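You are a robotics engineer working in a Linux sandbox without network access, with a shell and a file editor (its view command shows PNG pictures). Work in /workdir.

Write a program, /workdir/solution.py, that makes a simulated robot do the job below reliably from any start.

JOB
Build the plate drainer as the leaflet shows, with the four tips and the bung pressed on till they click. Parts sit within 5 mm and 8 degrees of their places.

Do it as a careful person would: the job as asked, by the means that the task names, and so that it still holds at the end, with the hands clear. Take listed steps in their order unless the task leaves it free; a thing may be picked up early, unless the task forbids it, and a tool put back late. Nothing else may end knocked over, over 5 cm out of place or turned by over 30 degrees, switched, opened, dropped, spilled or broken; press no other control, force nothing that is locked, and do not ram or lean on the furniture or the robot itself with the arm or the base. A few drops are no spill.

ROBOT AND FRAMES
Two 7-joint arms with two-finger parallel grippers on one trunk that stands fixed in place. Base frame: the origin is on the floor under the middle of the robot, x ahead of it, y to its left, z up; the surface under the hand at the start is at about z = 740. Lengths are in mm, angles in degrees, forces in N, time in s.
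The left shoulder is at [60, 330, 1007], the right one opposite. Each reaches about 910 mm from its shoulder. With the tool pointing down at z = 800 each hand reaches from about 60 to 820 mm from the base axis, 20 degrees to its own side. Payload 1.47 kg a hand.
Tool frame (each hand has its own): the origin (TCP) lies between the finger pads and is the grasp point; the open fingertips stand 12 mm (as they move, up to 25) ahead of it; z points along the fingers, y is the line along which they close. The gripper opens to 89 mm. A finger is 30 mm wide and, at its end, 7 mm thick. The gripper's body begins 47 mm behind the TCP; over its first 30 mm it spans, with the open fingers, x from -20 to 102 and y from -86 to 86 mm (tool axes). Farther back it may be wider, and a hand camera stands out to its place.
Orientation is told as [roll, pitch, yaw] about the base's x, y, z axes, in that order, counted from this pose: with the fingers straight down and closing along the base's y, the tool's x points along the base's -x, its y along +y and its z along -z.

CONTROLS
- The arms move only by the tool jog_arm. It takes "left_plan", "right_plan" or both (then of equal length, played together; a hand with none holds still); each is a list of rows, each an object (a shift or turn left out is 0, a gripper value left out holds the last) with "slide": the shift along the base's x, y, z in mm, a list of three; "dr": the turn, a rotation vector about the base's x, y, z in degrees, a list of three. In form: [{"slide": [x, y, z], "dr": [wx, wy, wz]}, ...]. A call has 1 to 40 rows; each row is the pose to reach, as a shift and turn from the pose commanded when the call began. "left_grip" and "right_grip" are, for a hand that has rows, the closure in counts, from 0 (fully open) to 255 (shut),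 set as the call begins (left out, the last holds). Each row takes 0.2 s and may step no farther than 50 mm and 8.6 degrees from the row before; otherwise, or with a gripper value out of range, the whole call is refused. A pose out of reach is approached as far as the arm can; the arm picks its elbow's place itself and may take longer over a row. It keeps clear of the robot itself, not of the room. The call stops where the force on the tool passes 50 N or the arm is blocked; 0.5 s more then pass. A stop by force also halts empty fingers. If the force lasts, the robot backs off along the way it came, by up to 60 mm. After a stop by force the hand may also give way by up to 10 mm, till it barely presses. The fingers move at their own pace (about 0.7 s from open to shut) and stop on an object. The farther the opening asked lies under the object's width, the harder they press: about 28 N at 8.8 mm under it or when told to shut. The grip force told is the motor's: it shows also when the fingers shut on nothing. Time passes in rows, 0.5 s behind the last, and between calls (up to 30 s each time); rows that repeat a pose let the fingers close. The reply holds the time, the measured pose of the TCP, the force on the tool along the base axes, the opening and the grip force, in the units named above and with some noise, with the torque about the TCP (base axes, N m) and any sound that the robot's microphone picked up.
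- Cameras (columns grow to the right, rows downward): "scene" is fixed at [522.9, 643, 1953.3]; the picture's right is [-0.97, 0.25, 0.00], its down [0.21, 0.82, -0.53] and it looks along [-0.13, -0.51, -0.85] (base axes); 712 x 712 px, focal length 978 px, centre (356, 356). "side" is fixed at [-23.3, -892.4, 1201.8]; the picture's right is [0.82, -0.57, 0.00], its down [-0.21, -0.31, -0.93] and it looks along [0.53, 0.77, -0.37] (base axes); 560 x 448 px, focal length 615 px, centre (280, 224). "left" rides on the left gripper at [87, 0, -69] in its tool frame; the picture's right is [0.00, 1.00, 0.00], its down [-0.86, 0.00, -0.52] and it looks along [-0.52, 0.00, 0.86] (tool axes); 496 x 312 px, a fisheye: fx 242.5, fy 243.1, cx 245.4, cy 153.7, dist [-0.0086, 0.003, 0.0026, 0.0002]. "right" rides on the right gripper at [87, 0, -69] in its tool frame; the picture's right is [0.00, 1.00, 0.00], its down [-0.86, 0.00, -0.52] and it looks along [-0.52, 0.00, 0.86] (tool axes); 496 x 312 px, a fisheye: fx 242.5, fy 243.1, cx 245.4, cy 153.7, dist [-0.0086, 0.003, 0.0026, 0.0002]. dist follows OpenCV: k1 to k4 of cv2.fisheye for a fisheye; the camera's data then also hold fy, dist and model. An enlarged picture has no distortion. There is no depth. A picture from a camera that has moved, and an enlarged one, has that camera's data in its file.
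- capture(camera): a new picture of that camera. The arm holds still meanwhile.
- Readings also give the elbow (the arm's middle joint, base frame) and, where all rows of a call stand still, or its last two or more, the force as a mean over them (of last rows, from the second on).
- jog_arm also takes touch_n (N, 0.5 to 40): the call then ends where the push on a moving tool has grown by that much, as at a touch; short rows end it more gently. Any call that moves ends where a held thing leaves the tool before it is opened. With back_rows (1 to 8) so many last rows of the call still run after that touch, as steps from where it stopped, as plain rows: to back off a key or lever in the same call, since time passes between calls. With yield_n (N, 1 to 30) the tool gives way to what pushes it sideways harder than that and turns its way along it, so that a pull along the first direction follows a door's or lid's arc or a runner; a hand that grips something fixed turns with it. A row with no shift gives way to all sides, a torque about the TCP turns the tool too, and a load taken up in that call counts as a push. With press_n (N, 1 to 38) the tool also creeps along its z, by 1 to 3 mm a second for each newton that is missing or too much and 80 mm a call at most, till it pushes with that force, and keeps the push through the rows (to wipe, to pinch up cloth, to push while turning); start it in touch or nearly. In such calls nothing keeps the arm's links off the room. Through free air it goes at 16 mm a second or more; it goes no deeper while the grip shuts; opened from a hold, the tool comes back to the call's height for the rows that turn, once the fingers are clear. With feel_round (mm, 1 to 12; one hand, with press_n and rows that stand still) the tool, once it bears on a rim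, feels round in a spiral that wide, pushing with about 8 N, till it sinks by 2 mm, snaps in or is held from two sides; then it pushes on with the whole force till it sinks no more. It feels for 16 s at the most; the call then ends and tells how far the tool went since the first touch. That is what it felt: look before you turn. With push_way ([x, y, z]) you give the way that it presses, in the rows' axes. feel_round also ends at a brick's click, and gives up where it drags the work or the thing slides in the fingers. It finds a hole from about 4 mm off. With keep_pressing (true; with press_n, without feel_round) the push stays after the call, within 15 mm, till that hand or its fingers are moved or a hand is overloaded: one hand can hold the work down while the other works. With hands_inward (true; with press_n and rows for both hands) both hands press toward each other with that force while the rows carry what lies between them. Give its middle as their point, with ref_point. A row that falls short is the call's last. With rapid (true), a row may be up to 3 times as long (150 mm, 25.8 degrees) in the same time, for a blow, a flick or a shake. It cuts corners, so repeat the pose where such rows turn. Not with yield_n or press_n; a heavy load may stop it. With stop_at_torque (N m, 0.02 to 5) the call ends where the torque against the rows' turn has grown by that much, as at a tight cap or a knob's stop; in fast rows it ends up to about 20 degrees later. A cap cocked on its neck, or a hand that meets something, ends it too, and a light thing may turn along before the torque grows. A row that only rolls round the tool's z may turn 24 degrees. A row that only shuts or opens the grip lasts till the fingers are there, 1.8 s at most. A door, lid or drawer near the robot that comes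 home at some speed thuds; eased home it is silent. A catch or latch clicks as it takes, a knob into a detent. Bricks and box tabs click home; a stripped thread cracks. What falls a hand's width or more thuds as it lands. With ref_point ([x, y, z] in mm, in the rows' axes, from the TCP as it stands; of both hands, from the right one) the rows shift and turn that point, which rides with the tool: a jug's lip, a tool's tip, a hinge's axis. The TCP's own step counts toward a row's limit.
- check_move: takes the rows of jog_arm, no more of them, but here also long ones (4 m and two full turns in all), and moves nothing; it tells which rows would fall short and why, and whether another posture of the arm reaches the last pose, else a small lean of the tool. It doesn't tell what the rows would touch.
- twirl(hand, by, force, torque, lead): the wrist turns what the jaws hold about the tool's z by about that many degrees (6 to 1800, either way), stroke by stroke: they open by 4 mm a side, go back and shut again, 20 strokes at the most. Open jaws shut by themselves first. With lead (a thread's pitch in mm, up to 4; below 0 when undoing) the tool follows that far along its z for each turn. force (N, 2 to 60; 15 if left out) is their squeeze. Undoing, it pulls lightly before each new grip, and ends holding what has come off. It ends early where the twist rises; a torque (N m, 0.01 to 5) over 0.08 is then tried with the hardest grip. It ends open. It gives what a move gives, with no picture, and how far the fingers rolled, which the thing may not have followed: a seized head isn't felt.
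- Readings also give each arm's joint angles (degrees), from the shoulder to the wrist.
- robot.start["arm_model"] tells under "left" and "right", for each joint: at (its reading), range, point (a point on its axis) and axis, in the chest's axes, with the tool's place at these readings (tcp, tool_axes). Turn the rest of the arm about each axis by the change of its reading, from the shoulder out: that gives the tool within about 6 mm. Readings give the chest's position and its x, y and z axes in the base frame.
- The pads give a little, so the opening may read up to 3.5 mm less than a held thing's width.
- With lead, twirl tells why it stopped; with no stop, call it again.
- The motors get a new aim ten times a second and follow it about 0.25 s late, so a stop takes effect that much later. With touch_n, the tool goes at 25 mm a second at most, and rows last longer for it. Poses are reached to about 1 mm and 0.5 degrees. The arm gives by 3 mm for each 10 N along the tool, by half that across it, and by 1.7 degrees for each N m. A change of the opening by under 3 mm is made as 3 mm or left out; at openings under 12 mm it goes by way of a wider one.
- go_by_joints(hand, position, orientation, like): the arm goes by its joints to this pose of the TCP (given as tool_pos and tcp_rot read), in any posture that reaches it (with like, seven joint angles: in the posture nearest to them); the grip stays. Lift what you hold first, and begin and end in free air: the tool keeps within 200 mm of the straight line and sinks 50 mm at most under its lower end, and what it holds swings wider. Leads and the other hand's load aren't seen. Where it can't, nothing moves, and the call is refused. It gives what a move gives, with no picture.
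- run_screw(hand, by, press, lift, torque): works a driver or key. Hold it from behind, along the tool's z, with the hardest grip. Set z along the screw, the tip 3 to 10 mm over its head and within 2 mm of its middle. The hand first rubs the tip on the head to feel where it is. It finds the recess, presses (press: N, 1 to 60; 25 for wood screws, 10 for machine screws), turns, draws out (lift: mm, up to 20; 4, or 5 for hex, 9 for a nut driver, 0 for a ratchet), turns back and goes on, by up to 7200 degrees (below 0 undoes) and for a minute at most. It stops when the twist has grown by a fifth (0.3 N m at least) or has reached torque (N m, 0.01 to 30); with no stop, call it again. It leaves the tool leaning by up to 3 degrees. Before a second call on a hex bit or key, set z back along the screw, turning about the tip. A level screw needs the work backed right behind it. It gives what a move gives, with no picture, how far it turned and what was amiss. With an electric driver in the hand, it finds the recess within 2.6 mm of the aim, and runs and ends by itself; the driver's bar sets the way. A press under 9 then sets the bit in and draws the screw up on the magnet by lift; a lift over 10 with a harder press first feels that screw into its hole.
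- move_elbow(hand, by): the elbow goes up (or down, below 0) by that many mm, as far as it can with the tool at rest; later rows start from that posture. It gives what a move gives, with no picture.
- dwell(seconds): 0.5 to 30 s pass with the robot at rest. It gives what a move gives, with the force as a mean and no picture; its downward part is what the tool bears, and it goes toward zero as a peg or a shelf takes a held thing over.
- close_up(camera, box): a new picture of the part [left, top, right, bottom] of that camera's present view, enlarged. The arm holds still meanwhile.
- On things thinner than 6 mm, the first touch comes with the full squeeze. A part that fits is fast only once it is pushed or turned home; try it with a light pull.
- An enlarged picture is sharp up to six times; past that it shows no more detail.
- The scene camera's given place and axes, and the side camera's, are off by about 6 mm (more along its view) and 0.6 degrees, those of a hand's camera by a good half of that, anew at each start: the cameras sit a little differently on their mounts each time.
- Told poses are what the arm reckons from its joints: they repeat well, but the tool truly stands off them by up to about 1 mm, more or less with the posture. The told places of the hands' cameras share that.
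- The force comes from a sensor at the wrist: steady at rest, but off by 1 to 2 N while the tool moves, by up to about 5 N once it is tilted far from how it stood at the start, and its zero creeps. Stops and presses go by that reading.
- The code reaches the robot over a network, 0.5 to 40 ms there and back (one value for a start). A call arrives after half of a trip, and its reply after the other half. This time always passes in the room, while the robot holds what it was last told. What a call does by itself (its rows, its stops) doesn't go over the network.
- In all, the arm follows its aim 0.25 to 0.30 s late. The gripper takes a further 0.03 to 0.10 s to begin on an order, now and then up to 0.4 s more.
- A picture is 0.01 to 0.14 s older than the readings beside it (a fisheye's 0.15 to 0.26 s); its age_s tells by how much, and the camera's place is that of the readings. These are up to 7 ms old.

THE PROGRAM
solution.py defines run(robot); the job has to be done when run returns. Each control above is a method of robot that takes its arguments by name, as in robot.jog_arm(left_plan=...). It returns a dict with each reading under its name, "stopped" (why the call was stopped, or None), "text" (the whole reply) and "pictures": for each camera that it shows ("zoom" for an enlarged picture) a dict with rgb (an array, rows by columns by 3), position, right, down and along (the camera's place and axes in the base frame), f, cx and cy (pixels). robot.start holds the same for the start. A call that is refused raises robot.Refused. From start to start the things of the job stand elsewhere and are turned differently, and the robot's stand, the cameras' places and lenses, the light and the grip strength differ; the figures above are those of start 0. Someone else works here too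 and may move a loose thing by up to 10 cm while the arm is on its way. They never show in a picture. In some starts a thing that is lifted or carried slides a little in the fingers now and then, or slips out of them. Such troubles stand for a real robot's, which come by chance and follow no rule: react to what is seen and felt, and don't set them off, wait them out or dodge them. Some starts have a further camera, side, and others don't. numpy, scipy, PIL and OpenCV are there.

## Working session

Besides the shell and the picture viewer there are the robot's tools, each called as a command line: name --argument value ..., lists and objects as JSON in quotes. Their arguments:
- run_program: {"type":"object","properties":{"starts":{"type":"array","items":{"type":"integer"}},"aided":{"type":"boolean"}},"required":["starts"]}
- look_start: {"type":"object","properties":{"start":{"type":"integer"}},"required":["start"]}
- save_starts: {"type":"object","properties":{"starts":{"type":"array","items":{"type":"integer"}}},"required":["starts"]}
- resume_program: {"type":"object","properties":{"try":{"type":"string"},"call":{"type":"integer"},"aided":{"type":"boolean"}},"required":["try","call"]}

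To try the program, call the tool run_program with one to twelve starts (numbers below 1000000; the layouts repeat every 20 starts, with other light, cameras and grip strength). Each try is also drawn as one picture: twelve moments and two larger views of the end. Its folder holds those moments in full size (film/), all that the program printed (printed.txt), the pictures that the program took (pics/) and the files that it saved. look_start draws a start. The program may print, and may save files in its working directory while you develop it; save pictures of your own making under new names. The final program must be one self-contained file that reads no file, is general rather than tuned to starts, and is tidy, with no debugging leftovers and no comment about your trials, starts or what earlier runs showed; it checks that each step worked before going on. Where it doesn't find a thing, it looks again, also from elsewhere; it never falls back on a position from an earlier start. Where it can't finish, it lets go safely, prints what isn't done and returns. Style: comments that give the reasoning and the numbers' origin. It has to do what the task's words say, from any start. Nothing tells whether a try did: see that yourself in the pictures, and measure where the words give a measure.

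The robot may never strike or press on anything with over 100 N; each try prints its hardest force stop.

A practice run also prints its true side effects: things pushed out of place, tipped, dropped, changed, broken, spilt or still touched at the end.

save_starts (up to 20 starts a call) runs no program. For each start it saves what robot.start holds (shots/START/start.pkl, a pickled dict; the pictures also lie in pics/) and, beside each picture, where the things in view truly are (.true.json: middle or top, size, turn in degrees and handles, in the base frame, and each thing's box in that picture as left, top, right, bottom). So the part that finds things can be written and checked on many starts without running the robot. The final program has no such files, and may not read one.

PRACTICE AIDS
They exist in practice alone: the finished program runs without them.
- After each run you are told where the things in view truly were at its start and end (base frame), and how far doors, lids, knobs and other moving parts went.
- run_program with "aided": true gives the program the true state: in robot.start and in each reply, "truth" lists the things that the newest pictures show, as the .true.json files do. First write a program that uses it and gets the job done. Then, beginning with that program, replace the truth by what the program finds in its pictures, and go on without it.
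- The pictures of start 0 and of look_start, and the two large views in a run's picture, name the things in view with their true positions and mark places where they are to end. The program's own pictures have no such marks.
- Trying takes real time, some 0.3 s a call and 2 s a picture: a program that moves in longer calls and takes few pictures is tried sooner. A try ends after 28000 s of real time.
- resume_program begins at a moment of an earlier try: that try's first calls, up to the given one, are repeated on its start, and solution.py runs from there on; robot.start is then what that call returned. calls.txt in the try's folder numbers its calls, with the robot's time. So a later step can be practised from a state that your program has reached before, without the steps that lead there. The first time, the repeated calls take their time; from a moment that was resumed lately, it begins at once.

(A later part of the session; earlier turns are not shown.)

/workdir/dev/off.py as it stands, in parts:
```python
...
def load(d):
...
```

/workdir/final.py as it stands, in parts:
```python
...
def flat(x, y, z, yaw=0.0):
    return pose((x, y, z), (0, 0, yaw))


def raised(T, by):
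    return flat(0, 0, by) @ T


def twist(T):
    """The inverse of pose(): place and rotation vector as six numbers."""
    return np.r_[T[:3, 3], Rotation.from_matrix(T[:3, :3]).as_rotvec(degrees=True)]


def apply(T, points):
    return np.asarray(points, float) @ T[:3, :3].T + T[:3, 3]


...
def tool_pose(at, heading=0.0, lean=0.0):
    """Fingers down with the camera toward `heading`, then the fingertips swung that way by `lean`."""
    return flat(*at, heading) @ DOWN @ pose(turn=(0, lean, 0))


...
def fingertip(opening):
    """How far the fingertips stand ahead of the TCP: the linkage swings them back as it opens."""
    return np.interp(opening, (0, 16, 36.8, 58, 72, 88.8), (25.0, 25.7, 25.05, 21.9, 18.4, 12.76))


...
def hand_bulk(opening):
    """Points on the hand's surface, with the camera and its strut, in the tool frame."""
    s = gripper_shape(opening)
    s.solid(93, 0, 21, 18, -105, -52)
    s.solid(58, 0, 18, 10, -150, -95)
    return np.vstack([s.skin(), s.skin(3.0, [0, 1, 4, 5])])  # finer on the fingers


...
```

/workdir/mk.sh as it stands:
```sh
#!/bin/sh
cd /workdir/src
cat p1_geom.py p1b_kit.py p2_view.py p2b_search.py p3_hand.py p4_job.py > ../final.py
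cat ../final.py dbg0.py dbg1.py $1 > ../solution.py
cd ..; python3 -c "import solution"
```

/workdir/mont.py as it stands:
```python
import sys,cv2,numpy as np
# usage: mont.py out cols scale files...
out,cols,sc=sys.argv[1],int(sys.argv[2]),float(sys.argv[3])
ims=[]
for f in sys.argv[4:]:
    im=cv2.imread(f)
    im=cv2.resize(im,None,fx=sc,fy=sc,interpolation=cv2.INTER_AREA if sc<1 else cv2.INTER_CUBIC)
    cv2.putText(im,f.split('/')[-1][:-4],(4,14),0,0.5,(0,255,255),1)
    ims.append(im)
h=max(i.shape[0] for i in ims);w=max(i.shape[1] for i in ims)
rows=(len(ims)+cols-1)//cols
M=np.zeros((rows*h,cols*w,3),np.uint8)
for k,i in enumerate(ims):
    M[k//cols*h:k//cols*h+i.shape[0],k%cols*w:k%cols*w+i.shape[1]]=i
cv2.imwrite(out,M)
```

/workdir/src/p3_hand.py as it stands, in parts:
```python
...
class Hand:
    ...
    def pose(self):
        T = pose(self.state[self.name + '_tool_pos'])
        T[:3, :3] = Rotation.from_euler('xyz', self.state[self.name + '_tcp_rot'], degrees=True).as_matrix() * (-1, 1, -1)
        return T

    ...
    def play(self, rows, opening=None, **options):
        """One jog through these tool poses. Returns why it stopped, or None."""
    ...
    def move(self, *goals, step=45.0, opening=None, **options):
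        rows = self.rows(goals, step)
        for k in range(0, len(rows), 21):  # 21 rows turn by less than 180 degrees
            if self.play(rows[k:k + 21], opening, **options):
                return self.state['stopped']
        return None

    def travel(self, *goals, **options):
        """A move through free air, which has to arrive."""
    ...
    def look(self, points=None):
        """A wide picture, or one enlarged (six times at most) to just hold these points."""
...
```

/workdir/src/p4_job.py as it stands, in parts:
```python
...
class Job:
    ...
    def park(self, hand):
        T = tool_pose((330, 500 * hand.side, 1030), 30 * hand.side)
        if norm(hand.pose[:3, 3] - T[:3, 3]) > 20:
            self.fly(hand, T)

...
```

```bash
cd /workdir && cat src/p4_job.py
```

```text
# ---------------------------------------------------------------- the job

CRUISE = TABLE + 143  # what travels stays above the tallest part, a prong with its tip (130 mm)
# Survey places (x, y to the hand's own side, lean): the first two see the whole table, the rest see behind things.
SURVEY = [(540, 330, 31), (390, 380, 10)]
SECOND_SURVEY = [(380, 170, 10), (600, 170, 20), (580, 490, 20)]
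# Offsets (along, across the fingers) for new tries at a hole; the narrowest, a divider's slot, leaves 0.8 mm a side.
NUDGES = [(0, 0), (0, 0), (0, 0.8), (0, -0.8), (1, 0), (-1, 0), (1, 1), (-1, -1), (1, -1), (-1, 1), (2, 0), (-2, 0)]


class Thing:
    """Something on the table. It goes along with its parent: a stand, the part it sits in, or a hand."""

    def __init__(self, kind, local, parent=None):
        self.kind, self.local, self.parent, self.fitted = kind, local, parent, False

    @property
    def pose(self):
        return self.local if self.parent is None else self.parent.pose @ self.local

    def put(self, T, parent):
        self.local, self.parent = T if parent is None else inv(parent.pose) @ T, parent

    @property
    def points(self):
        return apply(self.pose, self.kind.shape.edges[:, :3])


@dataclass
class Seat:
    """Where a part belongs: `local` on each of its hosts, `depth` below where it first meets them."""
    kind: Kind
    hosts: list
    locals: list
    depth: float

    @property
    def pose(self):
        """Upright, even where the host leans: what counts is where the part goes in."""
        entries = [host.pose @ raised(local, self.depth) for host, local in zip(self.hosts, self.locals)]
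        return raised(flat(*np.mean([T[:3, 3] for T in entries], axis=0), yaw_of(entries[0])), -self.depth)


@dataclass
class Plan:
    cost: float
    hand: Hand = None
    part: Thing = None
    grasp: Grasp = None
    turn: np.ndarray = None  # of the part about its own z, for the grasp


class Job:
    def __init__(self, robot):
        state = dict(robot.start)
        self.hands = [Hand(robot, name, state) for name in ('left', 'right')]
        self.things, self.base = [], None

    # ---- getting about

    def cruising(self, T, load=None):
        """The tool pose straight above or below `T` at which fingers and load clear everything."""
        points = apply(T, [(-16, 0, 26), (16, 0, 26)])
        if load is not None:
            points = np.vstack([points, apply(T @ load[1], load[0].edges[:, :3])])
        return raised(T, CRUISE - points[:, 2].min())

    def load_of(self, hand):
        return next(((t.kind.shape, t.local) for t in self.things if t.parent is hand), None)

    def rise(self, hand):
        T = self.cruising(hand.aim, self.load_of(hand))
        if T[2, 3] > hand.aim[2, 3] + 3:
            hand.travel(T, step=30)

    def park(self, hand):
        T = tool_pose((330, 500 * hand.side, 1030), 30 * hand.side)
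        if norm(hand.pose[:3, 3] - T[:3, 3]) > 20:
            self.fly(hand, T)

    def take_turn(self, hand):
        for other in self.hands:
            if other is not hand:
                self.park(other)

    def fly(self, hand, goal, opening=None):
        """Up, then over everything to `goal`; by a way nearer to the robot where the leaflet is too close."""
        self.rise(hand)
        load, start = self.load_of(hand), hand.aim
        bulk = np.vstack([hand_bulk(89)[::5], apply(load[1], load[0].edges[::3, :3]) if load else np.zeros((0, 3))])

        def room(way):
            rows = hand.rows(way, 45)
            return min([t.kind.shape.distance(apply(inv(t.pose) @ T, bulk)) for t in self.things if t.kind is LEAFLET
                        for T in rows] + [25])

        ways = [[goal]]
        for back in (0, 50, 100):
            x = min(start[0, 3], goal[0, 3]) - back
            ways.append([flat(x - T[0, 3], 0, 0) @ T for T in (start, goal)] + [goal])
        hand.travel(*(ways[0] if room(ways[0]) == 25 else max(ways, key=lambda way: room(way) // 4)), opening=opening)

    # ---- finding things

    def others(self, thing):
        return [(t.kind.shape, t.pose) for t in self.things if t is not thing]

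    def survey(self, places):
        views = []
        for hand in self.hands:
            self.take_turn(hand)
            for x, y, lean in places:
                self.fly(hand, tool_pose((x, y * hand.side, 1030), 0, lean), opening=None if self.load_of(hand) else 89)
                views.append(hand.look())
        return views

    def find(self, kind, count, views, ignore=()):
        """Poses of up to `count` things of a kind. If the views do not show them all, more are added to them."""
        others = [(t.kind.shape, t.pose) for t in self.things if t not in ignore and t.parent not in ignore]
        for places in (SECOND_SURVEY, None):
            found = [fit.pose for merit, fit in search(kind.look, views, count, others)
                     if merit > kind.look.merit - (0 if places else 0.15)]
            if len(found) == count or not places:
                return found
            views += self.survey(places)

    def find_base(self, hand):
        """From above the table's middle, else from nearer and farther and to either side."""
        for x, y in ((470, 60), (400, -120), (580, 0), (470, 250)):
            self.fly(hand, hand.within_reach(tool_pose((x, y * hand.side, 1030), 0, 15)))
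            view = hand.look()
            for _, fit in search(BASE.look, [view], 1, []):
                fit = Fit(BASE.shape, fit.pose, [view], (4, 4, 4, 0.6, 0.6, 1))
                if fit.support > 0.6:
                    return flat(*fit.pose[:2, 3], TABLE, yaw_of(fit.pose)), view
        raise Trouble('the base was not found')

    def calibrate(self, hand):
        """Look at the base from three sides and at the fingers against its plain floor."""
        self.take_turn(hand)
        told = hand.mount
        for _ in range(4):
            hand.mount = told
            base, overview = self.find_base(hand)
            sides = [tool_pose(base[:3, 3] + (0, 0, 165), yaw_of(base) + turn) for turn in (0, 180, 90, 270)]
            lengthways = min(sides[:2], key=lambda T: abs(hand.roll(T))) @ pose((30, 0, 0))
            sights = []
            for T in sorted(sorted(sides, key=lambda T: abs(hand.roll(T)))[:3], key=hand.roll) + [lengthways]:
                self.fly(hand, hand.within_reach(T), opening=89)
                sights.append([hand.look()])
            if Fit(BASE.shape, base, sights[-1], (4, 4, 4, 0.6, 0.6, 1)).support < 0.6:
                continue
            hand.travel(raised(hand.aim, -65))
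            sights[-1], fingers = [hand.look()], []
            for opening in (89, 37):
                hand.grip(opening)
                edges = gripper_shape(hand.opening).edges[:, :3]
                parts = [edges] if opening < 50 else [edges[edges[:, 1] > 0], edges[edges[:, 1] < 0]]
                fingers.append([hand.look(apply(hand.pose, part)) for part in parts])
            base, _ = calibrate(hand, base, sights, [])
            base, agreed = calibrate(hand, base, sights, fingers)
            if agreed:
                floor = overview.project(apply(base, [(x, y, FLOOR) for x in range(-110, 50, 20) for y in range(-60, 30, 20)]))
                floor = floor[overview.inside(floor)].astype(int)
                hand.grey = np.median(overview.rgb[floor[:, 1], floor[:, 0]], axis=0) + 4
                return base, overview
        raise Trouble(f'the {hand.name} camera could not be calibrated on the base')

    def take_stock(self):
        views = [View(hand, hand.lens) for hand in self.hands] + self.survey(SURVEY)
        for hand in self.hands[::-1]:
            base, overview = self.calibrate(hand)
            views.append(overview)
        self.base = Thing(BASE, base)
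        self.things.append(self.base)
        for kind, count in ((LEAFLET, 1), (RAIL, 2), (HOLDER, 1)):
            self.things += [Thing(kind, T) for T in self.find(kind, count, views)]
        for kind, part, slots in STANDS:
            for T in self.find(kind, 1, views):
                stand = Thing(kind, T)
                self.things += [stand] + [Thing(part, flat(x, y, STAND_FLOOR), stand) for x, y in slots]
        for kind, count in ((BUNG, 1), (TIP, 4)):
            self.things += [Thing(kind, T) for T in self.find(kind, count, views)]

    def measure(self, thing, views, play, least, start=None):
        """Fit a thing where it should be, turning about its foot. True, and its pose is updated, if it is there."""
        T = thing.pose if start is None else start
        near = [(shape, where) for shape, where in self.others(thing) if norm(where[:3, 3] - T[:3, 3]) < 330]
        fit = Fit(thing.kind.shape, T, views, np.array(play) * (1, 1, 1, 1, 1, thing.kind.turns == 2), T, near)
        there = fit.seen > 12 and fit.support > least
        if there:
            thing.put(fit.pose, thing.parent)
        return there

    def measure_on_table(self, thing, views, least=0.5):
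        level = flat(*thing.pose[:2, 3], TABLE, yaw_of(thing.pose))
        return self.measure(thing, views, (2, 2, 0.6, 0.15, 0.15, 1), least, level)

    def find_again(self, thing):
        """A thing is not where it was: search the table anew."""
        found = self.find(thing.kind, 1, self.survey(SURVEY), [thing]) if thing.kind.look else []
        if not found:
            raise Trouble(f'the {thing.kind.name} was not found again')
        thing.put(found[0], None)

    # ---- choosing hand and grasp

    def crowding(self, T, opening, ignore):
        """A cost for each thing within 14 mm of the hand; infinite if one would touch it."""
        points, cost = apply(T, hand_bulk(opening)), 0
        if points[:, 2].min() < TABLE + 1.5:
            return np.inf
        for thing in self.things:
            if thing not in ignore:
                own, solids = apply(inv(thing.pose), points), thing.kind.shape.solids
                low, high = (solids[:, :3] - solids[:, 3:6]).min(0), (solids[:, :3] + solids[:, 3:6]).max(0)
                own = own[((own > low - 14) & (own < high + 14)).all(1)]
                gap = thing.kind.shape.distance(own) if len(own) else 14
                cost += np.inf if gap < 1.5 else (max(14 - gap, 0) / 6) ** 2
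        return cost

    def best_turn(self, hand, kind, where, grasp, ignore):
        """The (cost, turn) that suits the hand best, of the turns that leave a part at `where` the same."""
        load, options, best = (kind.shape, inv(grasp.tool)), [], (np.inf, None)
        for k in range(kind.turns):
            turn = flat(0, 0, 0, 360 * k / kind.turns)
            T = where @ turn @ grasp.tool
            options.append((max(hand.effort(T), hand.effort(self.cruising(T, load))), turn, T))
        for effort, turn, T in sorted(options, key=lambda option: option[0]):
            if effort < best[0]:
                best = min(best, (effort + self.crowding(T, grasp.opening, ignore), turn), key=lambda option: option[0])
        return best

    def plan(self, seat, parts):
        best = Plan(np.inf)
        for hand, grasp in itertools.product(self.hands, seat.kind.grasps):
            cost = grasp.cost + 0.4 * (abs(hand.pose[1, 3]) > 480)  # a parked hand has to change places first
            if cost < best.cost:
                cost += self.best_turn(hand, seat.kind, seat.pose, grasp, parts)[0]
            for part in parts:
                if cost < best.cost:
                    more, turn = self.best_turn(hand, part.kind, part.pose, grasp, [part])
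                    best = min(best, Plan(cost + more, hand, part, grasp, turn), key=lambda plan: plan.cost)
        if best.hand is None:
            raise Trouble(f'no hand can bring a {seat.kind.name} to its place')
        return best

    # ---- picking up

    def sight(self, hand, part):
        """Measure a part that is to be picked. False if it, or its stand, is not there."""
        if part.parent is None:
            return self.measure_on_table(part, [hand.look(part.points)], 0.4)
        if not self.measure_on_table(part.parent, [hand.look()], 0.35):
            return False
        return self.measure(part, [hand.look(part.points)], (0.6, 0.6, 0.3, 0.8, 0.8, 0.7), 0.4)

    def pick(self, plan):
        hand, part, grasp = plan.hand, plan.part, plan.grasp
        self.take_turn(hand)
        part.put(part.pose @ plan.turn, part.parent)
        above = part.points[:, 2].max() + 14 - apply(part.pose @ grasp.tool, (0, 0, fingertip(grasp.opening)))[2]
        self.fly(hand, self.cruising(part.pose @ grasp.tool), opening=grasp.opening)
        there = self.sight(hand, part)
        if there and hand.pose[2, 3] > (part.pose @ grasp.tool)[2, 3] + above + 40:
            hand.travel(raised(part.pose @ grasp.tool, above + 15), step=30)
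            there = self.sight(hand, part)
        if not there:
            self.find_again(part.parent or part)
            raise Trouble(f'the {part.kind.name} had been moved')
        T = part.pose @ grasp.tool
        hand.travel(raised(T, above - 6), step=10)
        if hand.move(T, step=5, touch_n=4):
            raise Trouble(f'the fingers met something on their way down to the {part.kind.name}')
        hand.grip(0)
        if not grasp.width - 3.5 < hand.opening < grasp.width + 1.5:
            hand.grip(grasp.opening)
            raise Trouble(f'the fingers did not shut on the {part.kind.name}')
        # The pads draw the part into their middle plane; along them it stays where it was seen.
        x, _, z, _, pitch, _ = twist(inv(hand.pose) @ T)
        part.local, part.parent = pose((x, 0, z), (0, pitch, 0)) @ inv(grasp.tool), hand
        hand.travel(raised(hand.aim, 30), step=8)

    # ---- putting in

    def measure_held(self, hand, part, views):
        """Between the pads a part can shift along the tool's x and z and swing about its y."""
        axes = hand.pose @ pose((0, 0, 15))
        along = 0.05 if part.kind is HOOP else 1
        fit = Fit(part.kind.shape, part.pose, views, (along, 0.5, along, 0.8, 0.8 * along, 0.1), axes, self.others(part))
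        if fit.support < 0.35:
            raise Trouble(f'the {part.kind.name} is not in the fingers as it was')
        part.put(fit.pose, hand)

    def measure_seat(self, hand, part, seat):
        wide = hand.look()
        if not self.measure_on_table(self.base, [wide]):
            self.find_again(self.base)
            raise Trouble('the base had been moved')
        mouth = apply(raised(seat.pose, seat.depth - 8), part.kind.shape.edges[:, :3] * (1.3, 1.3, 0))
        close = [hand.look(np.vstack([part.points, mouth]))]
        if close[0].focal[0] < 800 and part.kind is not HOOP:
            eye = wide.camera[:3, 3]
            close.append(hand.look(mouth[[norm(mouth - eye, axis=1).argmin()]]))
        for host in seat.hosts:
            if host is self.base:
                self.measure_on_table(host, [wide, *close])
            elif not self.measure(host, close, self.play_of(host), 0.35):
                raise Trouble(f'the {host.kind.name} is not in its place')
        self.measure_held(hand, part, close)
        if part.kind is HOOP:
            self.measure_leg(hand, part, seat)

    def measure_leg(self, hand, hoop, seat):
        """Hold the leg nearest to the camera half in front of its hole and see how much it covers."""
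        eye = (hand.pose @ hand.mount)[:3, 3]
        side = np.sign(apply(inv(hoop.pose), eye)[0])
        rail, local = min(zip(seat.hosts, seat.locals), key=lambda pair: norm(pair[0].pose[:3, 3] - eye))
        for beyond in (0, 4, -4, 8, -8):
            hole, eye = apply(rail.pose, (local[0, 3], 0, 21.3)), (hand.pose @ hand.mount)[:3, 3]
            edge = apply(hoop.pose, (side * (44.4 + beyond), 0, 0))
            goal = hole + (eye - edge) * 10 / (eye - edge)[2]
            hand.travel(flat(*goal - edge) @ hand.pose, step=8)
            view = hand.look([hole])
            self.measure(rail, [view], (0.4, 0.4, 0.1, 0.05, 0.05, 0.05), 0.35)
            shift = shift_over_hole(view, HOOP.shape, hoop.pose, apply(rail.pose, (local[0, 3], 0, 21.3)))
            LOG('   LEG', shift)
            if shift is not None:
                return hoop.put(flat(*0.95 * shift) @ hoop.pose, hand)

    def play_of(self, part):
        """Seated parts have half a millimetre of play; slender ones may lean in it by up to 3 degrees."""
        lean = 1.5 if part.kind in (PRONG, HOOP, TIP) else 0.3
        return 0.6, 0.6, 0.4, lean, lean, 0.6

    def lower(self, hand, T, depth, force):
        """From `depth` + 3 above `T` down to a touch; slowly where the part enters and where it lands."""
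        heights = np.r_[np.arange(depth + 1.5, depth - 5, -1.5), np.arange(depth - 8, 4, -5), np.arange(3, -4.5, -1.5)]
        heights = np.minimum.accumulate(heights)
        touched = hand.play([raised(T, h) for h in heights[heights < hand.aim[2, 3] - T[2, 3]]], touch_n=force)
        return touched, hand.pose[2, 3] - T[2, 3]

    def press(self, hand, part):
        for force in part.kind.presses:
            hand.play([hand.aim] * 8, press_n=force, push_way=[0, 0, -1])
            clicked = 'snap' in hand.state['text'] or 'click' in hand.state['text']
            if clicked:
                break
        for _ in range(6):  # the arm is a spring of 0.3 mm/N that stays wound up after a press
            if hand.force[2] > 2.5:
                hand.play([raised(hand.aim, 0.3 * hand.force[2])] * 3)
        return clicked

    def insert(self, hand, part, grasp, seat):
        held = Grasp(inv(part.local), grasp.width, grasp.opening, 0)
        turn = self.best_turn(hand, part.kind, seat.pose, held, [part])[1]
        if turn is None:
            raise Trouble(f'the {part.kind.name} cannot be brought to its place as it is held')

        def tool(height, nudge=(0, 0)):
            return raised(seat.pose, height) @ turn @ flat(*nudge, 0) @ inv(part.local)

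        self.fly(hand, self.cruising(tool(0), self.load_of(hand)))
        if not self.measure_on_table(self.base, [hand.look()]):
            self.find_again(self.base)
            raise Trouble('the base had been moved')
        for nudge in NUDGES[:8]:
            hand.travel(tool(seat.depth + 16), step=25)
            if hand.opening < grasp.width - 3.5:
                raise Trouble(f'the {part.kind.name} slipped out')
            self.measure_seat(hand, part, seat)
            hand.travel(tool(seat.depth + 8, nudge), step=8)
            hand.travel(tool(seat.depth + 3, nudge), step=5)
            touched, left = self.lower(hand, tool(0, nudge), seat.depth, 3)
            if part.kind.presses:
                if self.press(hand, part):
                    break
            else:
                for _ in range(2):
                    if touched and left > 3:
                        touched, left = self.lower(hand, tool(0, nudge), seat.depth, 6)
                if left < 3:
                    break
        else:
            raise Trouble(f'the {part.kind.name} does not go in')
        hand.grip(grasp.opening)
        part.put(seat.hosts[0].pose @ seat.locals[0], seat.hosts[0])
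        part.fitted = True
        hand.travel(raised(hand.aim, 30), step=10)
        self.rise(hand)
        if not self.measure(part, [hand.look(part.points)], self.play_of(part), 0.3):
            raise Trouble(f'the {part.kind.name} is not seen in its place')
        if part.kind is HOOP:
            part.put(seat.hosts[0].pose @ seat.locals[0], seat.hosts[0])

    def fill(self, seat):
        for _ in range(2):
            try:
                part = next((t for t in self.things if t.parent in self.hands), None)
                if part is None:
                    plan = self.plan(seat, [t for t in self.things if t.kind is seat.kind and not t.fitted])
                    self.pick(plan)
                self.insert(plan.hand, plan.part, plan.grasp, seat)
                return plan.part
            except Trouble as trouble:
                print(f'Trying again: {str(trouble)[:90]}.')
                for part in [t for t in self.things if t.parent in self.hands]:
                    hand = part.parent
                    if hand.opening < plan.grasp.width - 3.5:
                        TAG[0] = 'lost'
                        part.put(part.pose, None)
                        hand.look()
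                        self.fly(hand, self.cruising(hand.aim), opening=89)
                        hand.look()
                        hand.travel(raised(hand.aim, 80))
                        hand.look()
                        self.find_again(part)
        raise Trouble(f'a {seat.kind.name} could not be fitted')

    def build(self):
        """The leaflet's steps 2 to 8; the base of step 1 stays where it lies."""
        def in_base(kind, x, y, z, depth, yaw=0):
            return self.fill(Seat(kind, [self.base], [flat(x, y, z, yaw)], depth))

        rails = [in_base(RAIL, x, y, FLOOR, 16) for x, y in RAIL_SEATS]
        for x in RAIL_HOLES:
            self.fill(Seat(HOOP, rails, [flat(x, -42, 0, 90), flat(x, 42, 0, 90)], 22))
        in_base(BUNG, *DRAIN, 8.5, 9.5)
        prongs = [in_base(PRONG, x, y, FLOOR, 22) for x, y in SOCKETS]
        for prong in prongs:
            self.fill(Seat(TIP, [prong], [flat(0, 0, 104)], 10))
        holder = in_base(HOLDER, *POCKET, FLOOR, 12, 90)
        for x in (-15, 15):
            self.fill(Seat(DIVIDER, [holder], [flat(x, 0, 3, 90)], 84))


def run(robot):
    job = Job(robot)
    try:
        job.take_stock()
        job.build()
        print('The plate drainer is built.')
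    except Trouble as trouble:
        print(f'Not finished: {trouble}.')
    for hand in job.hands:
        job.park(hand)
```

```bash
cd /workdir && cat src/dbg0.py src/dbg1.py src/e_press.py dev/off.py dev/sf.py dev/sum.sh tmp/u6.py; ls; ls tries 2>/dev/null | tail -30
```

```text
# ================= development only
import pickle, time
VIEWS = []
def LOG(*a):
    with open('log.txt', 'a') as f: print(*a, file=f)
_look, _play = Hand.look, Hand.play
def look(self, points=None):
    v = _look(self, points); v.n = len(VIEWS)
    VIEWS.append(dict(hand=self.name, tool=v.tool, opening=self.opening, mount=self.mount, t=self.state['t'], tag=TAG[0],
                      pic=dict(f=v.focal[0], fy=v.focal[1], cx=v.centre[0] + .5, cy=v.centre[1] + .5, dist=v.dist)))
    cv2.imwrite('v%03d.png' % v.n, v.rgb[:, :, ::-1]); pickle.dump(VIEWS, open('views.pkl', 'wb'))
    LOG('   look v%03d' % v.n, self.name, TAG[0])
    return v
def play(self, rows, opening=None, **o):
    r = _play(self, rows, opening, **o); s = self.state; h = self.name
    extra = [l[:90] for l in s['text'].split('\n') if l and not l.startswith(('left_', 'right_', 'chest', 't:', 'left joints', 'right joints'))]
    miss = inv(rows[-1]) @ self.pose
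    LOG('   %s t%.1f n%d' % (h[0], s['t'], len(rows)), s[h + '_tool_pos'], 'hd%.0f ln%.0f' % (yaw_of(self.pose @ DOWN), tilt_of(self.pose @ DOWN)), 'miss', np.round(twist(miss), 1).tolist(),
        'F', s[h + '_ft_force'], 'op', s[h + '_opening'], 'st%.0f el%.0f j7 %.0f' % (self.stretch(self.pose), s[h + '_elbow'][2], s[h + '_joint angles'][6]), o or '', extra or '')
    return r
TAG = ['']
Hand.look, Hand.play = look, play
import traceback
_fit = Fit.__init__
QUIET = [0]
def fit_init(self, shape, T, views, play, axes=None, others=()):
    _fit(self, shape, T, views, play, axes, others)
    if not QUIET[0]:
        name = next((k.name for k in ALLK if k.shape is shape), 'other')
        LOG('     fit', name, [getattr(v, 'n', -1) for v in views], 'sup %.2f n %d' % (self.support, self.seen), np.round(self.change, 1).tolist())
        FITS.append(dict(name=name, T=T, views=[getattr(v, 'n', -1) for v in views], play=play, axes=self.axes, out=self.pose, support=self.support,
                         others=[(next((k.name for k in ALLK if k.shape is s), None), w) for s, w in others]))
        pickle.dump(FITS, open('fits.pkl', 'wb'))
FITS = []
Fit.__init__ = fit_init
ALLK = [LEAFLET, BASE, RAIL, HOOP, BUNG, PRONG, TIP, HOLDER, DIVIDER] + [s[0] for s in STANDS]
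_search = search
def search(look, views, count, others, *a, **k):
    QUIET[0] += 1; r = _search(look, views, count, others, *a, **k); QUIET[0] -= 1
    LOG('  search', look.colour, look.height, [('%.2f/%.2f' % (m, f.support), np.round(twist(f.pose)).astype(int).tolist()) for m, f in r])
    return r
def _wrap(name):
    f = getattr(Job, name)
    def g(self, *a, **k):
        kind = next((x.kind.name for x in a if hasattr(x, 'kind')), '') or next((x.part.kind.name for x in a if isinstance(x, Plan)), '')
        TAG[0] = name + ' ' + kind
        LOG('==', name, kind, 't=%.0f' % self.hands[0].state['t'])
        try: r = f(self, *a, **k)
        except Trouble as t: LOG('!! TROUBLE in', name, t); raise
        if isinstance(r, Plan): LOG('   plan', r.hand.name, 'cost %.1f' % r.cost, 'lean %.0f' % tilt_of(r.grasp.tool @ DOWN), 'at', np.round(r.part.pose[:3, 3]).tolist(), 'w', r.grasp.width)
        return r
    setattr(Job, name, g)
for _n in ('calibrate', 'survey', 'plan', 'pick', 'insert', 'find_again'): _wrap(_n)
_lower = Job.lower
def lower(self, hand, T, depth, *a):
    r = _lower(self, hand, T, depth, *a); LOG('   LOWER touched', bool(r[0]), 'left %.1f of %.1f' % (r[1], depth)); return r
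Job.lower = lower
_run = run
def run(robot):
    try: _run(robot)
    except Exception: LOG(traceback.format_exc()); print(traceback.format_exc()[-700:])
def run(robot):
    job = Job(robot); h = job.hands[1]
    def say(tag): print(tag, h.state['t'], h.state['right_tool_pos'], h.state['right_ft_force'], h.opening, [l[:200] for l in h.state['text'].split('\n') if l and not l.startswith(('left_', 'right_', 'chest', 't:'))])
    job.park(job.hands[0])
    h.travel(tool_pose((335.3,-210.4,830), -30), opening=37)
    h.travel(tool_pose((335.3,-210.4,777.3), -30), step=10); h.grip(0); say('grip')
    for variant in range(3):
        h.play([h.aim]*8, press_n=24, push_way=[0,0,-1]); say('press')
        if variant == 1: h.play([h.aim]*2); say('still')
        if variant == 2: h.play([raised(h.aim,3)]*2); say('up3')
        h.grip(37); say('open')
        h.move(raised(h.aim,30), step=10); say('up30')
        h.play([h.aim]*2); say('still')
        h.travel(tool_pose((335.3,-210.4,777.3), -30), step=10); h.grip(0); say('grip')
    h.grip(37); h.travel(raised(h.aim,60))
"""Offline harness: loads the program's sources and the saved views of a run."""
import pickle, glob, time, json, sys, os
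def build(*names):
    return ''.join(open('/workdir/src/%s.py' % n).read() for n in names)
exec(compile(build('p1_geom', 'p1b_kit', 'p2_view', 'p2b_search', 'p3_hand'), 'lib', 'exec'))
np.set_printoptions(suppress=True, precision=2, linewidth=170)
class FH: pass
def load(d):
    L = pickle.load(open(d + '/views.pkl', 'rb')); H = {}; V = []
    for n, e in enumerate(L):
        h = H.get(e['hand'])
        if h is None:
            h = H[e['hand']] = FH(); h.name = e['hand']; h.mount = e['mount']; h.grey = np.array([128., 128, 128]); h.told = e['mount']
        h.pose, h.opening = e['tool'], e['opening']
        v = View(h, dict(e['pic'], rgb=cv2.imread(d + '/v%03d.png' % n)[:, :, ::-1].copy())); v.tag = e['tag']; v.n = n; v.e = e; V.append(v)
    return H, V
def truth(st):
    T = {}
    for f in glob.glob('/workdir/shots/%d/pics/*.true.json' % (st % 20)):
        for t in json.load(open(f))['things']: T[t['name'], tuple(t['centre'])] = t
    return list(T.values())
def draw(v, items, sc=1.5):
    im = cv2.resize(v.rgb[:, :, ::-1], None, fx=sc, fy=sc, interpolation=cv2.INTER_CUBIC)
    for k, (s, T) in enumerate(items):
        for q in Outline(v, s, T, T, []).pixels:
            cv2.circle(im, tuple((((q + .5) * sc - .5) * 16).astype(int)), 12, [(0, 0, 255), (0, 255, 0), (255, 0, 255), (0, 255, 255)][k % 4], -1, cv2.LINE_AA, 4)
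    return im
def sheet(ims, cols, name='/workdir/tmp/a.png'):
    h = max(i.shape[0] for i in ims); w = max(i.shape[1] for i in ims)
    M = np.zeros((-(-len(ims) // cols) * h, cols * w, 3), np.uint8)
    for k, i in enumerate(ims): M[k // cols * h:k // cols * h + i.shape[0], k % cols * w:k % cols * w + i.shape[1]] = i
    cv2.imwrite(name, M)
RUNS = sorted(glob.glob('/workdir/runs/00[78]_start*'), key=lambda d: int(d.split('start')[1]))
"""sf.py run view... : draws the fits that used these views"""
import sys; sys.path.insert(0,'/workdir/dev')
from off import *
def show(d, ns, sc=1.5, cols=3, out='/workdir/tmp/a.png', plain=False):
    d = glob.glob('/workdir/runs/'+d)[0]
    L = pickle.load(open(d + '/views.pkl', 'rb')); F = pickle.load(open(d + '/fits.pkl', 'rb'))
    K = {k.name: k for k in [LEAFLET, BASE, RAIL, HOOP, BUNG, PRONG, TIP, HOLDER, DIVIDER] + [s[0] for s in STANDS]}
    ims = []
    for n in ns:
        e = L[n]; h = FH(); h.pose, h.opening, h.mount = e['tool'], e['opening'], e['mount']
        v = View(h, dict(e['pic'], rgb=cv2.imread(d + '/v%03d.png' % n)[:, :, ::-1].copy()))
        im = draw(v, [] if plain else [(K[f['name']].shape, f['out']) for f in F if n in f['views'] and f['name'] in K], sc)
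        cv2.putText(im, '%d %s' % (n, e['tag']), (4, 14), 0, .5, (0, 255, 255), 1); ims.append(im)
    sheet(ims, cols, out)
if __name__ == '__main__':
    a = sys.argv[1:]; plain = '-p' in a; a = [x for x in a if x != '-p']
    show(a[0], [int(x) for x in a[3:]], float(a[1]), int(a[2]), plain=plain)
#!/bin/sh
for d in /workdir/runs/$1_start*; do echo "## $(basename $d)"; grep -E "LOWER|== insert|TROUBLE|heard|  plan " $d/log.txt | awk '/  plan /{p=substr($2,1,1) $6} /== insert/{printf " | %s/%s:",substr($3,1,3),p} /LOWER/{printf " %s",$5} /heard/{match($0,/heard: [a-z ]*/); printf " <%s>", substr($0,RSTART+7,RLENGTH-7)} /TROUBLE/{printf " !!%s!!",substr($0,15,70)}'; echo; done
# dry run of the planner on the surveyed scenes
import sys; sys.path.insert(0,'.')
from final import *
import pickle,time,glob
class Rb: pass
for f in sorted(glob.glob('tmp/scene*.pkl'),key=lambda f:int(f[9:-4]))[int(sys.argv[1])::2]:
    st=int(f[9:-4]);b,K=pickle.load(open(f,'rb'));r=Rb();r.start=pickle.load(open('shots/%d/start.pkl'%st,'rb'));j=Job(r)
    j.base=Thing(BASE,b);j.things=[j.base];KK={k.name:k for k in[LEAFLET,RAIL,HOLDER,BUNG,TIP]+[s[0] for s in STANDS]}
    for n,T in K:
        t=Thing(KK[n],T);j.things.append(t)
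        for k,part,slots in STANDS:
            if k.name==n: j.things+=[Thing(part,flat(x,y,4),t) for x,y in slots]
    out=[]
    def fill(seat):
        P=[t for t in j.things if t.kind is seat.kind and not t.fitted]
        try: p=j.plan(seat,P);part=p.part;out.append('%s%s%d(%.0f)'%(seat.kind.name[:2],p.hand.name[0].upper(),tilt_of(p.grasp.tool@DOWN)+.1,p.cost)+('w' if p.grasp.width==3 else ''))
        except Trouble: out.append('**%s**'%seat.kind.name);part=P[0]
        part.put(seat.hosts[0].pose@seat.locals[0],seat.hosts[0]);part.fitted=True;return part
    j.fill=fill;t=time.time();j.build();print(st,' '.join(out),'%.0fs'%(time.time()-t))
dev
final.py
mk.sh
mont.py
pics
runs
shots
solution.py
src
start0
tmp
```

View /workdir/start0/pics/000_scene.png

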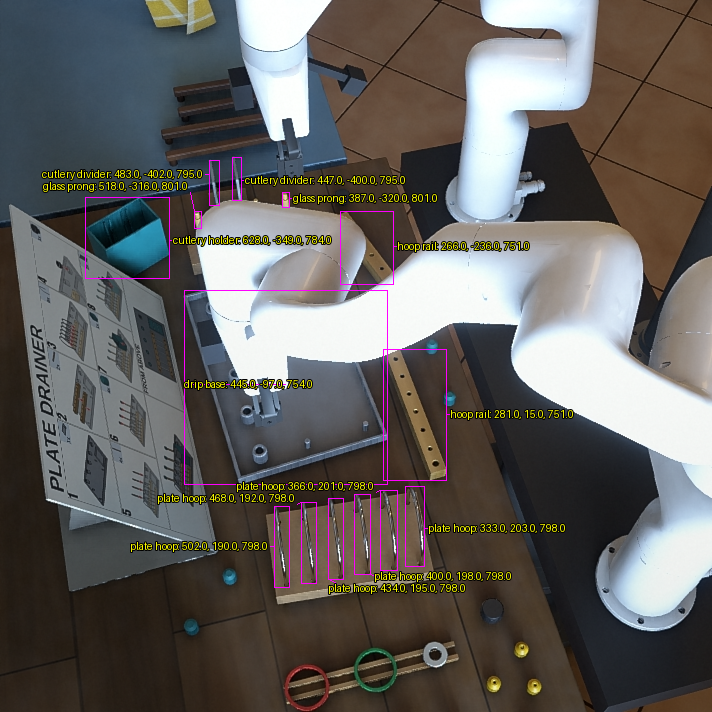

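```bash
cd /workdir && python3 - <<'E'
import json,glob,collections
d=json.load(open(glob.glob('shots/0/pics/*scene.true.json')[0])); print(list(d)); print(json.dumps(d['things'][:2])[:900])
names=collections.defaultdict(list)
for st in range(20):
    for f in glob.glob('shots/%d/pics/*.true.json'%st):
        for t in json.load(open(f))['things']: names[t['name']].append((st,t))
for n,l in names.items(): print(n,len({s for s,_ in l}), l[0][1].get('size'))
E
ls runs/013_start4 | head -20; ls runs | tail -22; cat runs/013_start4/printed.txt | head; grep -h -B3 "left the tool" runs/*/log.txt | cut -c1-230 | head -40
```

```text
['time_s', 'things']
[{"name": "drip base", "centre": [445.0, -97.0, 754.0], "size": [320.0, 212.0, 29.0], "yaw": -85.0, "tilt": 0, "foot_top_z": [740.0, 769.0], "box": [184, 290, 387, 484]}, {"name": "hoop rail", "centre": [281.0, 15.0, 751.0], "size": [220.0, 22.0, 22.0], "yaw": -87.0, "tilt": 0, "foot_top_z": [740.0, 762.0], "box": [383, 349, 446, 480]}]
drip base 20 [320.0, 212.0, 29.0]
hoop rail 20 [220.0, 22.0, 22.0]
plate hoop 20 [5.0, 90.0, 107.0]
glass prong 20 [10.0, 10.0, 114.0]
cutlery holder 20 [56.0, 96.0, 88.0]
cutlery divider 20 [48.0, 4.0, 102.0]
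calls.txt
film
film.png
fits.pkl
log.txt
pics
printed.txt
solution.py
v000.png
v001.png
v002.png
v003.png
v004.png
v005.png
v006.png
v007.png
v008.png
v009.png
v010.png
v011.png
008_start13
008_start2
008_start3
008_start5
008_start7
008_start9
009_start0
009_start4
010_start0
010_start1
010_start4
011_start0
011_start1
011_start4
011_start5
012_start4
013_start0
013_start1
013_start2
013_start3
013_start4
013_start5
The plate drainer is built.
   l t132.3 n2 [281.7, 15.1, 779.7] hd-87 ln0 miss [0.1, -0.2, -0.3, 0.0, -0.0, -0.0] F [-0.4, 0.3, 1.3] op 22.0 st310 el1290 j7 -20  
   l t133.9 n5 [281.9, 14.8, 809.3] hd-87 ln0 miss [0.3, -0.3, 0.2, 0.0, -0.1, -0.1] F [0.2, 0.1, -0.7] op 22.0 st314 el1299 j7 -30  
== insert rail t=134
   l t134.9 n5 [281.8, 14.4, 881.4] hd-87 ln0 miss [0.7, -0.0, 40.8, 0.1, 0.2, 0.0] F [0.5, 0.2, -0.2] op 0.0 st332 el1298 j7 -45  ['stopped in row 3 (left hand): the held thing left the tool; the commanded pose is now the measure
!! TROUBLE in insert the left hand did not arrive (stopped in row 3 (left hand): the held thing left the tool; the commanded pose is now the measured one)
--
   l t144.2 n2 [267.7, -235.5, 779.1] hd-73 ln0 miss [0.1, -0.2, -1.0, 0.0, 0.0, -0.1] F [0.1, 0.0, 0.1] op 22.0 st526 el1179 j7 17  
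   l t145.8 n5 [267.4, -235.2, 808.2] hd-73 ln0 miss [-0.3, 0.1, 0.4, 0.0, 0.0, -0.1] F [0.4, 0.3, -1.0] op 22.0 st528 el1192 j7 16  
== insert rail t=146
   l t147.2 n5 [267.8, -235.2, 910.5] hd-73 ln0 miss [-0.1, -0.3, 12.0, 0.0, 0.1, -0.1] F [0.3, 0.0, 0.4] op 0.0 st546 el1221 j7 13  ['stopped in row 4 (left hand): the held thing left the tool; the commanded pose is now the ']
!! TROUBLE in insert the left hand did not arrive (stopped in row 4 (left hand): the held thing left the tool; the commanded pose is now the measured one)
--
   r t131.6 n6 [584.9, -54.6, 921.8] hd91 ln0 miss [-0.3, 0.3, 0.1, -0.2, -0.1, 0.0] F [-0.3, -0.1, -0.7] op 22.0 st541 el1246 j7 -56  
   look v024 right insert rail
     fit base [24] sup 0.89 n 581 [-0.5, 0.4, 0.8, 0.0, -0.0, 0.2]
   r t133.1 n6 [584.3, -54.2, 843.6] hd91 ln0 miss [-0.3, -0.5, -24.9, 0.2, -0.2, 0.2] F [-0.1, -0.1, 0.1] op 0.0 st524 el1227 j7 -54  ['stopped in row 4 (right hand): the held thing left the tool; the commanded pose is now the']
!! TROUBLE in insert the right hand did not arrive (stopped in row 4 (right hand): the held thing left the tool; the commanded pose is now the measured one)
--
   l t294.3 n5 [678.5, 236.6, 881.4] hd-90 ln12 miss [0.4, -0.7, 0.0, 0.1, 0.1, -0.1] F [-0.2, -0.3, 0.7] op 16.0 st554 el1182 j7 -67  
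   l t295.9 n5 [677.7, 237.1, 863.3] hd-90 ln12 miss [-0.1, 0.1, -0.0, 0.1, 0.1, -0.1] F [0.0, -0.7, 0.8] op 16.0 st550 el1177 j7 -67 {'touch_n': 4} 
   l t297.0 n2 [677.7, 237.1, 863.4] hd-90 ln12 miss [-0.0, 0.0, -0.1, 0.0, 0.0, -0.0] F [0.0, -0.4, 1.0] op 4.8 st550 el1177 j7 -67  
   l t298.3 n5 [677.6, 236.9, 894.2] hd-90 ln12 miss [0.4, 0.1, -0.8, 0.0, 0.0, -0.0] F [0.0, -0.4, 0.2] op 0.0 st556 el1187 j7 -68  ['stopped in row 5 (left hand): the held thing left the tool; the commanded pose is now the ']
!! TROUBLE in pick the left hand did not arrive (stopped in row 5 (left hand): the held thing left the tool; the commanded pose is now the measured one)
```

```bash
cd /workdir && cat > src/e_lean.py <<'E'
def run(robot):
    job = Job(robot); h = job.hands[0]
    job.park(job.hands[1])
    B = flat(445,-97,747,-85)
    for lean, x in ((0,20),(30,20),(45,30),(60,40),(68,40),(-28,-30)):
        op = 12
        a = np.radians(abs(lean))
        T = B @ tool_pose((x,-40,15.5*np.sin(a)),0,lean) @ pose((0,0,-fingertip(op)))
        if lean==45:
            r = robot.check_move(left_plan=[{'slide':[0,0,30],'dr':[0,0,20]},{'slide':[600,0,30],'dr':[0,0,0]}]); print({k:v for k,v in r.items() if k!='pictures'})
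            r = robot.check_move(left_plan=[{'slide':[0,0,30],'dr':[0,0,20]}]); print({k:v for k,v in r.items() if k!='pictures'})
        h.travel(raised(T,70), opening=op); h.travel(raised(T,6), step=15)
        st = h.play([raised(T,z) for z in np.arange(5,-7,-1.)], touch_n=2.5)
        print(lean, 'z-sharp %.1f'%(h.pose[2,3]-T[2,3]), h.force, h.opening, str(st)[:40], h.state['left_joint angles'])
        h.look()
        h.travel(raised(T,70))
    m = robot.start['arm_model']['left']; print(m['range'])
E
./mk.sh e_lean.py
```

```text
(no output)
```

run_program --starts '[0]'

```text
start 0: the program crashed; ended at 37 s after 26 calls; force stops 0; side effects: rack hoop0 is still touched; picture: runs/014_start0/film.png
truly, at the start (base frame, mm): drip base middle [445.0, -97.0, 754.0], turned -85.0 degrees; hoop rail middle [281.0, 15.0, 751.0], turned -87.0 degrees; hoop rail middle [266.0, -236.0, 751.0], turned 107.0 degrees; plate hoop middle [333.0, 203.0, 798.0], turned -5.0 degrees; plate hoop middle [366.0, 201.0, 798.0], turned -5.0 degrees; plate hoop middle [400.0, 198.0, 798.0], turned -5.0 degrees; plate hoop middle [434.0, 195.0, 798.0], turned -5.0 degrees; plate hoop middle [468.0, 192.0, 798.0], turned -5.0 degrees; plate hoop middle [502.0, 190.0, 798.0], turned -5.0 degrees; glass prong middle [387.0, -320.0, 801.0], turned -88.0 degrees; glass prong middle [431.0, -319.0, 801.0], turned -88.0 degrees; glass prong middle [474.0, -317.0, 801.0], turned -88.0 degrees; glass prong middle [518.0, -316.0, 801.0], turned -88.0 degrees; cutlery holder middle [628.0, -349.0, 784.0], turned -64.0 degrees; cutlery divider middle [447.0, -400.0, 795.0], turned -93.0 degrees; cutlery divider middle [483.0, -402.0, 795.0], turned -93.0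 degrees
truly, at the end (base frame, mm): drip base middle [445.0, -97.0, 754.0], turned -85.0 degrees; hoop rail middle [281.0, 15.0, 751.0], turned -87.0 degrees; hoop rail middle [266.0, -236.0, 751.0], turned 107.0 degrees; plate hoop middle [334.0, 203.0, 797.0], turned -5.0 degrees; plate hoop middle [366.0, 201.0, 797.0], turned -5.0 degrees; plate hoop middle [400.0, 198.0, 797.0], turned -5.0 degrees; plate hoop middle [434.0, 195.0, 797.0], turned -5.0 degrees; plate hoop middle [468.0, 192.0, 797.0], turned -5.0 degrees; plate hoop middle [502.0, 190.0, 798.0], turned -5.0 degrees; glass prong middle [387.0, -320.0, 801.0], turned -88.0 degrees; glass prong middle [431.0, -319.0, 801.0], turned -88.0 degrees; glass prong middle [474.0, -317.0, 801.0], turned -88.0 degrees; glass prong middle [518.0, -316.0, 801.0], turned -88.0 degrees; cutlery holder middle [628.0, -349.0, 784.0], turned -64.0 degrees; cutlery divider middle [447.0, -400.0, 795.0], turned -93.0 degrees; cutlery divider middle [483.0, -402.0, 795.0], turned -93.0 degrees
0 z-sharp -0.3 [-0.2  0.1  0.7] 11.7 stopped in row 10 (left hand): the force [38.7, 34.6, 15.2, 104.3, -12.8, 42.6, -24.3]
30 z-sharp -0.3 [0.  0.  0.2] 11.7 stopped in row 9 (left hand): the force  [13.2, 31.6, 37.4, 128.5, 21.3, 2.6, -63.5]
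{'stopped': None, 'text': 'left hand would fall short: row 2 (row 2: the arm is stretched; short by 272.0 mm and 9.0 degrees; no clear posture reaches the last pose from here)', 'left hand would fall short': 'row 2 (row 2: the arm is stretched; short by 272.0 mm and 9.0 degrees; no clear posture reaches the last pose from here)'}
{'stopped': None, 'text': 'every row is in reach', 'every row is in reach': ''}
45 z-sharp -0.3 [0.1 0.7 0.8] 11.7 stopped in row 9 (left hand): the force  [-10.7, 51.8, 61.6, 132.2, 28.0, -13.9, -87.4]
60 z-sharp -0.2 [-0.1  0.3  0.7] 11.7 stopped in row 9 (left hand): the force  [-23.0, 76.4, 67.6, 134.4, 11.3, -22.6, -95.4]
Traceback (most recent call last):
  File "solution.py", line 1329, in run
    h.travel(raised(T,70), opening=op); h.travel(raised(T,6), step=15)
                                        ~~~~~~~~^^^^^^^^^^^^^^^^^^^^^^
  File "solution.py", line 792, in travel
    raise Trouble(f'the {self.name} hand did not arrive ({stopped or "out of reach"})')
<run_path>.Trouble: the left hand did not arrive (stopped in row 5 (left hand): the arm was blocked (forearm on something outside); the commanded pose is now the measured one)
```

```bash
cd /workdir && cat > src/e_meet.py <<'E'
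def run(robot):
    from scipy.spatial import cKDTree
    job = Job(robot); a, b = job.hands
    print(robot.start['arm_model']['left']['range'])
    def chk(h, rows):
        plan = [{'slide': (T[:3, 3] - h.aim[:3, 3]).tolist(), 'dr': twist(T @ inv(h.aim))[3:].tolist()} for T in rows]
        return robot.check_move(**{h.name + '_plan': plan})['text']
    def tool(z, x, at):
        T = pose(at); T[:3, 0], T[:3, 2], T[:3, 1] = x, z, np.cross(z, x); return T @ pose((0, 0, -25))
    job.park(b); a.travel(tool_pose((400, 300, 1050), -60), opening=16)
    # hoop frame: x = base x, top toward the right hand
    P = pose((430, 40, 960), (45, 0, 0))
    for name, gb, ga in [('hoop cam down', tool((0,0,-1),(1,0,0),(0,0,95)), tool((0,-1,0),(0,0,-1),(42,-2,30))),
                         ('hoop high', tool((0,0,-1),(1,0,0),(0,0,95)), tool((0,-1,0),(0,0,-1),(42,-2,55))),
                         ('hoop cam up', tool((0,0,-1),(1,0,0),(0,0,95)), tool((0,-1,0),(0,0,1),(42,-2,30))),
                         ('prong cam up', tool((0,0,-1),(1,0,0),(0,0,80)), tool((0,-1,0),(0,0,1),(0,-4,40)))]:
        A, B = P @ ga, P @ gb
        try:
            b.travel(B @ pose((0, 0, -110)), opening=16); a.travel(A)
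        except Trouble as t: print(name, t); continue
        rows = [B @ pose((0, 0, d)) for d in range(-60, 61, 5)]
        tree = cKDTree(apply(A, hand_bulk(16)))
        print(name, chk(b, rows)[:170], [int(tree.query(apply(T, hand_bulk(16)))[0].min()) for T in rows], a.state['left_joint angles'], b.state['right_joint angles'])
        st = b.move(B, step=10); print('   move', str(st)[:100], np.round(twist(inv(B) @ b.pose)[:3], 1)); b.look(); a.look()
        b.travel(B @ pose((0, 0, -110)))
E
./mk.sh e_meet.py
```

```text
(no output)
```

run_program --starts '[0]'

```text
start 0: the program ran to its end; ended at 47 s after 32 calls; force stops 0; side effects: none; picture: runs/015_start0/film.png
truly, at the start (base frame, mm): drip base middle [445.0, -97.0, 754.0], turned -85.0 degrees; hoop rail middle [281.0, 15.0, 751.0], turned -87.0 degrees; hoop rail middle [266.0, -236.0, 751.0], turned 107.0 degrees; plate hoop middle [333.0, 203.0, 798.0], turned -5.0 degrees; plate hoop middle [366.0, 201.0, 798.0], turned -5.0 degrees; plate hoop middle [400.0, 198.0, 798.0], turned -5.0 degrees; plate hoop middle [434.0, 195.0, 798.0], turned -5.0 degrees; plate hoop middle [468.0, 192.0, 798.0], turned -5.0 degrees; plate hoop middle [502.0, 190.0, 798.0], turned -5.0 degrees; glass prong middle [387.0, -320.0, 801.0], turned -88.0 degrees; glass prong middle [431.0, -319.0, 801.0], turned -88.0 degrees; glass prong middle [474.0, -317.0, 801.0], turned -88.0 degrees; glass prong middle [518.0, -316.0, 801.0], turned -88.0 degrees; cutlery holder middle [628.0, -349.0, 784.0], turned -64.0 degrees; cutlery divider middle [447.0, -400.0, 795.0], turned -93.0 degrees; cutlery divider middle [483.0, -402.0, 795.0], turned -93.0 degrees
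truly, at the end (base frame, mm): drip base middle [445.0, -97.0, 754.0], turned -85.0 degrees; hoop rail middle [281.0, 15.0, 751.0], turned -87.0 degrees; hoop rail middle [266.0, -236.0, 751.0], turned 107.0 degrees; plate hoop middle [333.0, 203.0, 798.0], turned -5.0 degrees; plate hoop middle [366.0, 201.0, 798.0], turned -5.0 degrees; plate hoop middle [400.0, 198.0, 798.0], turned -5.0 degrees; plate hoop middle [434.0, 195.0, 798.0], turned -5.0 degrees; plate hoop middle [468.0, 192.0, 798.0], turned -5.0 degrees; plate hoop middle [502.0, 190.0, 798.0], turned -5.0 degrees; glass prong middle [387.0, -320.0, 801.0], turned -88.0 degrees; glass prong middle [431.0, -319.0, 801.0], turned -88.0 degrees; glass prong middle [474.0, -317.0, 801.0], turned -88.0 degrees; glass prong middle [518.0, -316.0, 801.0], turned -88.0 degrees; cutlery holder middle [628.0, -349.0, 784.0], turned -64.0 degrees; cutlery divider middle [447.0, -400.0, 795.0], turned -93.0 degrees; cutlery divider middle [483.0, -402.0, 795.0], turned -93.0 degrees
[[-175.0, 175.0], [-116.0, 118.0], [-175.0, 175.0], [-3.0, 181.0], [-175.0, 175.0], [-95.0, 178.0], [-175.0, 175.0]]
hoop cam down every row is in reach [103, 101, 97, 92, 87, 82, 77, 72, 67, 63, 58, 53, 48, 43, 39, 34, 30, 26, 21, 17, 14, 11, 7, 4, 4] [-9.2, -4.5, 29.6, 126.3, 57.2, 55.1, 77.1] [36.8, -23.4, -23.5, 124.6, 37.0, 68.9, 2.9]
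   move None [-0.1  0.1 -0.1]
hoop high every row is in reach [82, 77, 72, 67, 63, 58, 53, 48, 43, 39, 34, 30, 26, 21, 17, 14, 11, 7, 4, 4, 4, 4, 4, 2, 1] [-8.1, -4.4, 30.7, 123.8, 56.1, 55.0, 80.7] [37.5, -23.7, -24.1, 124.6, 36.6, 68.8, 3.2]
   move None [ 0.4 -0.1  0.4]
hoop cam up every row is in reach [58, 56, 51, 47, 43, 39, 35, 32, 29, 27, 26, 25, 25, 25, 25, 25, 25, 25, 21, 17, 14, 11, 7, 4, 4] [6.7, -3.9, 14.1, 126.5, 56.6, 54.2, -102.8] [36.3, -23.2, -23.3, 124.3, 37.1, 69.4, 2.8]
   move None [-0.2  0.1  0.6]
prong cam up every row is in reach [37, 34, 30, 27, 24, 23, 22, 22, 22, 22, 22, 22, 22, 18, 13, 8, 3, 1, 0, 0, 0, 0, 0, 0, 0] [8.4, -11.5, 15.6, 133.2, 58.4, 53.3, -100.7] [38.4, -23.2, -23.6, 126.1, 37.5, 66.4, 2.7]
   move None [-0.6 -0.1  0.8]
```

```bash
cd /workdir && python3 mont.py tmp/a.png 3 0.9 runs/015_start0/v000.png runs/015_start0/v001.png runs/015_start0/v004.png runs/015_start0/v005.png runs/015_start0/v006.png runs/015_start0/v007.png
```

```text
(no output)
```

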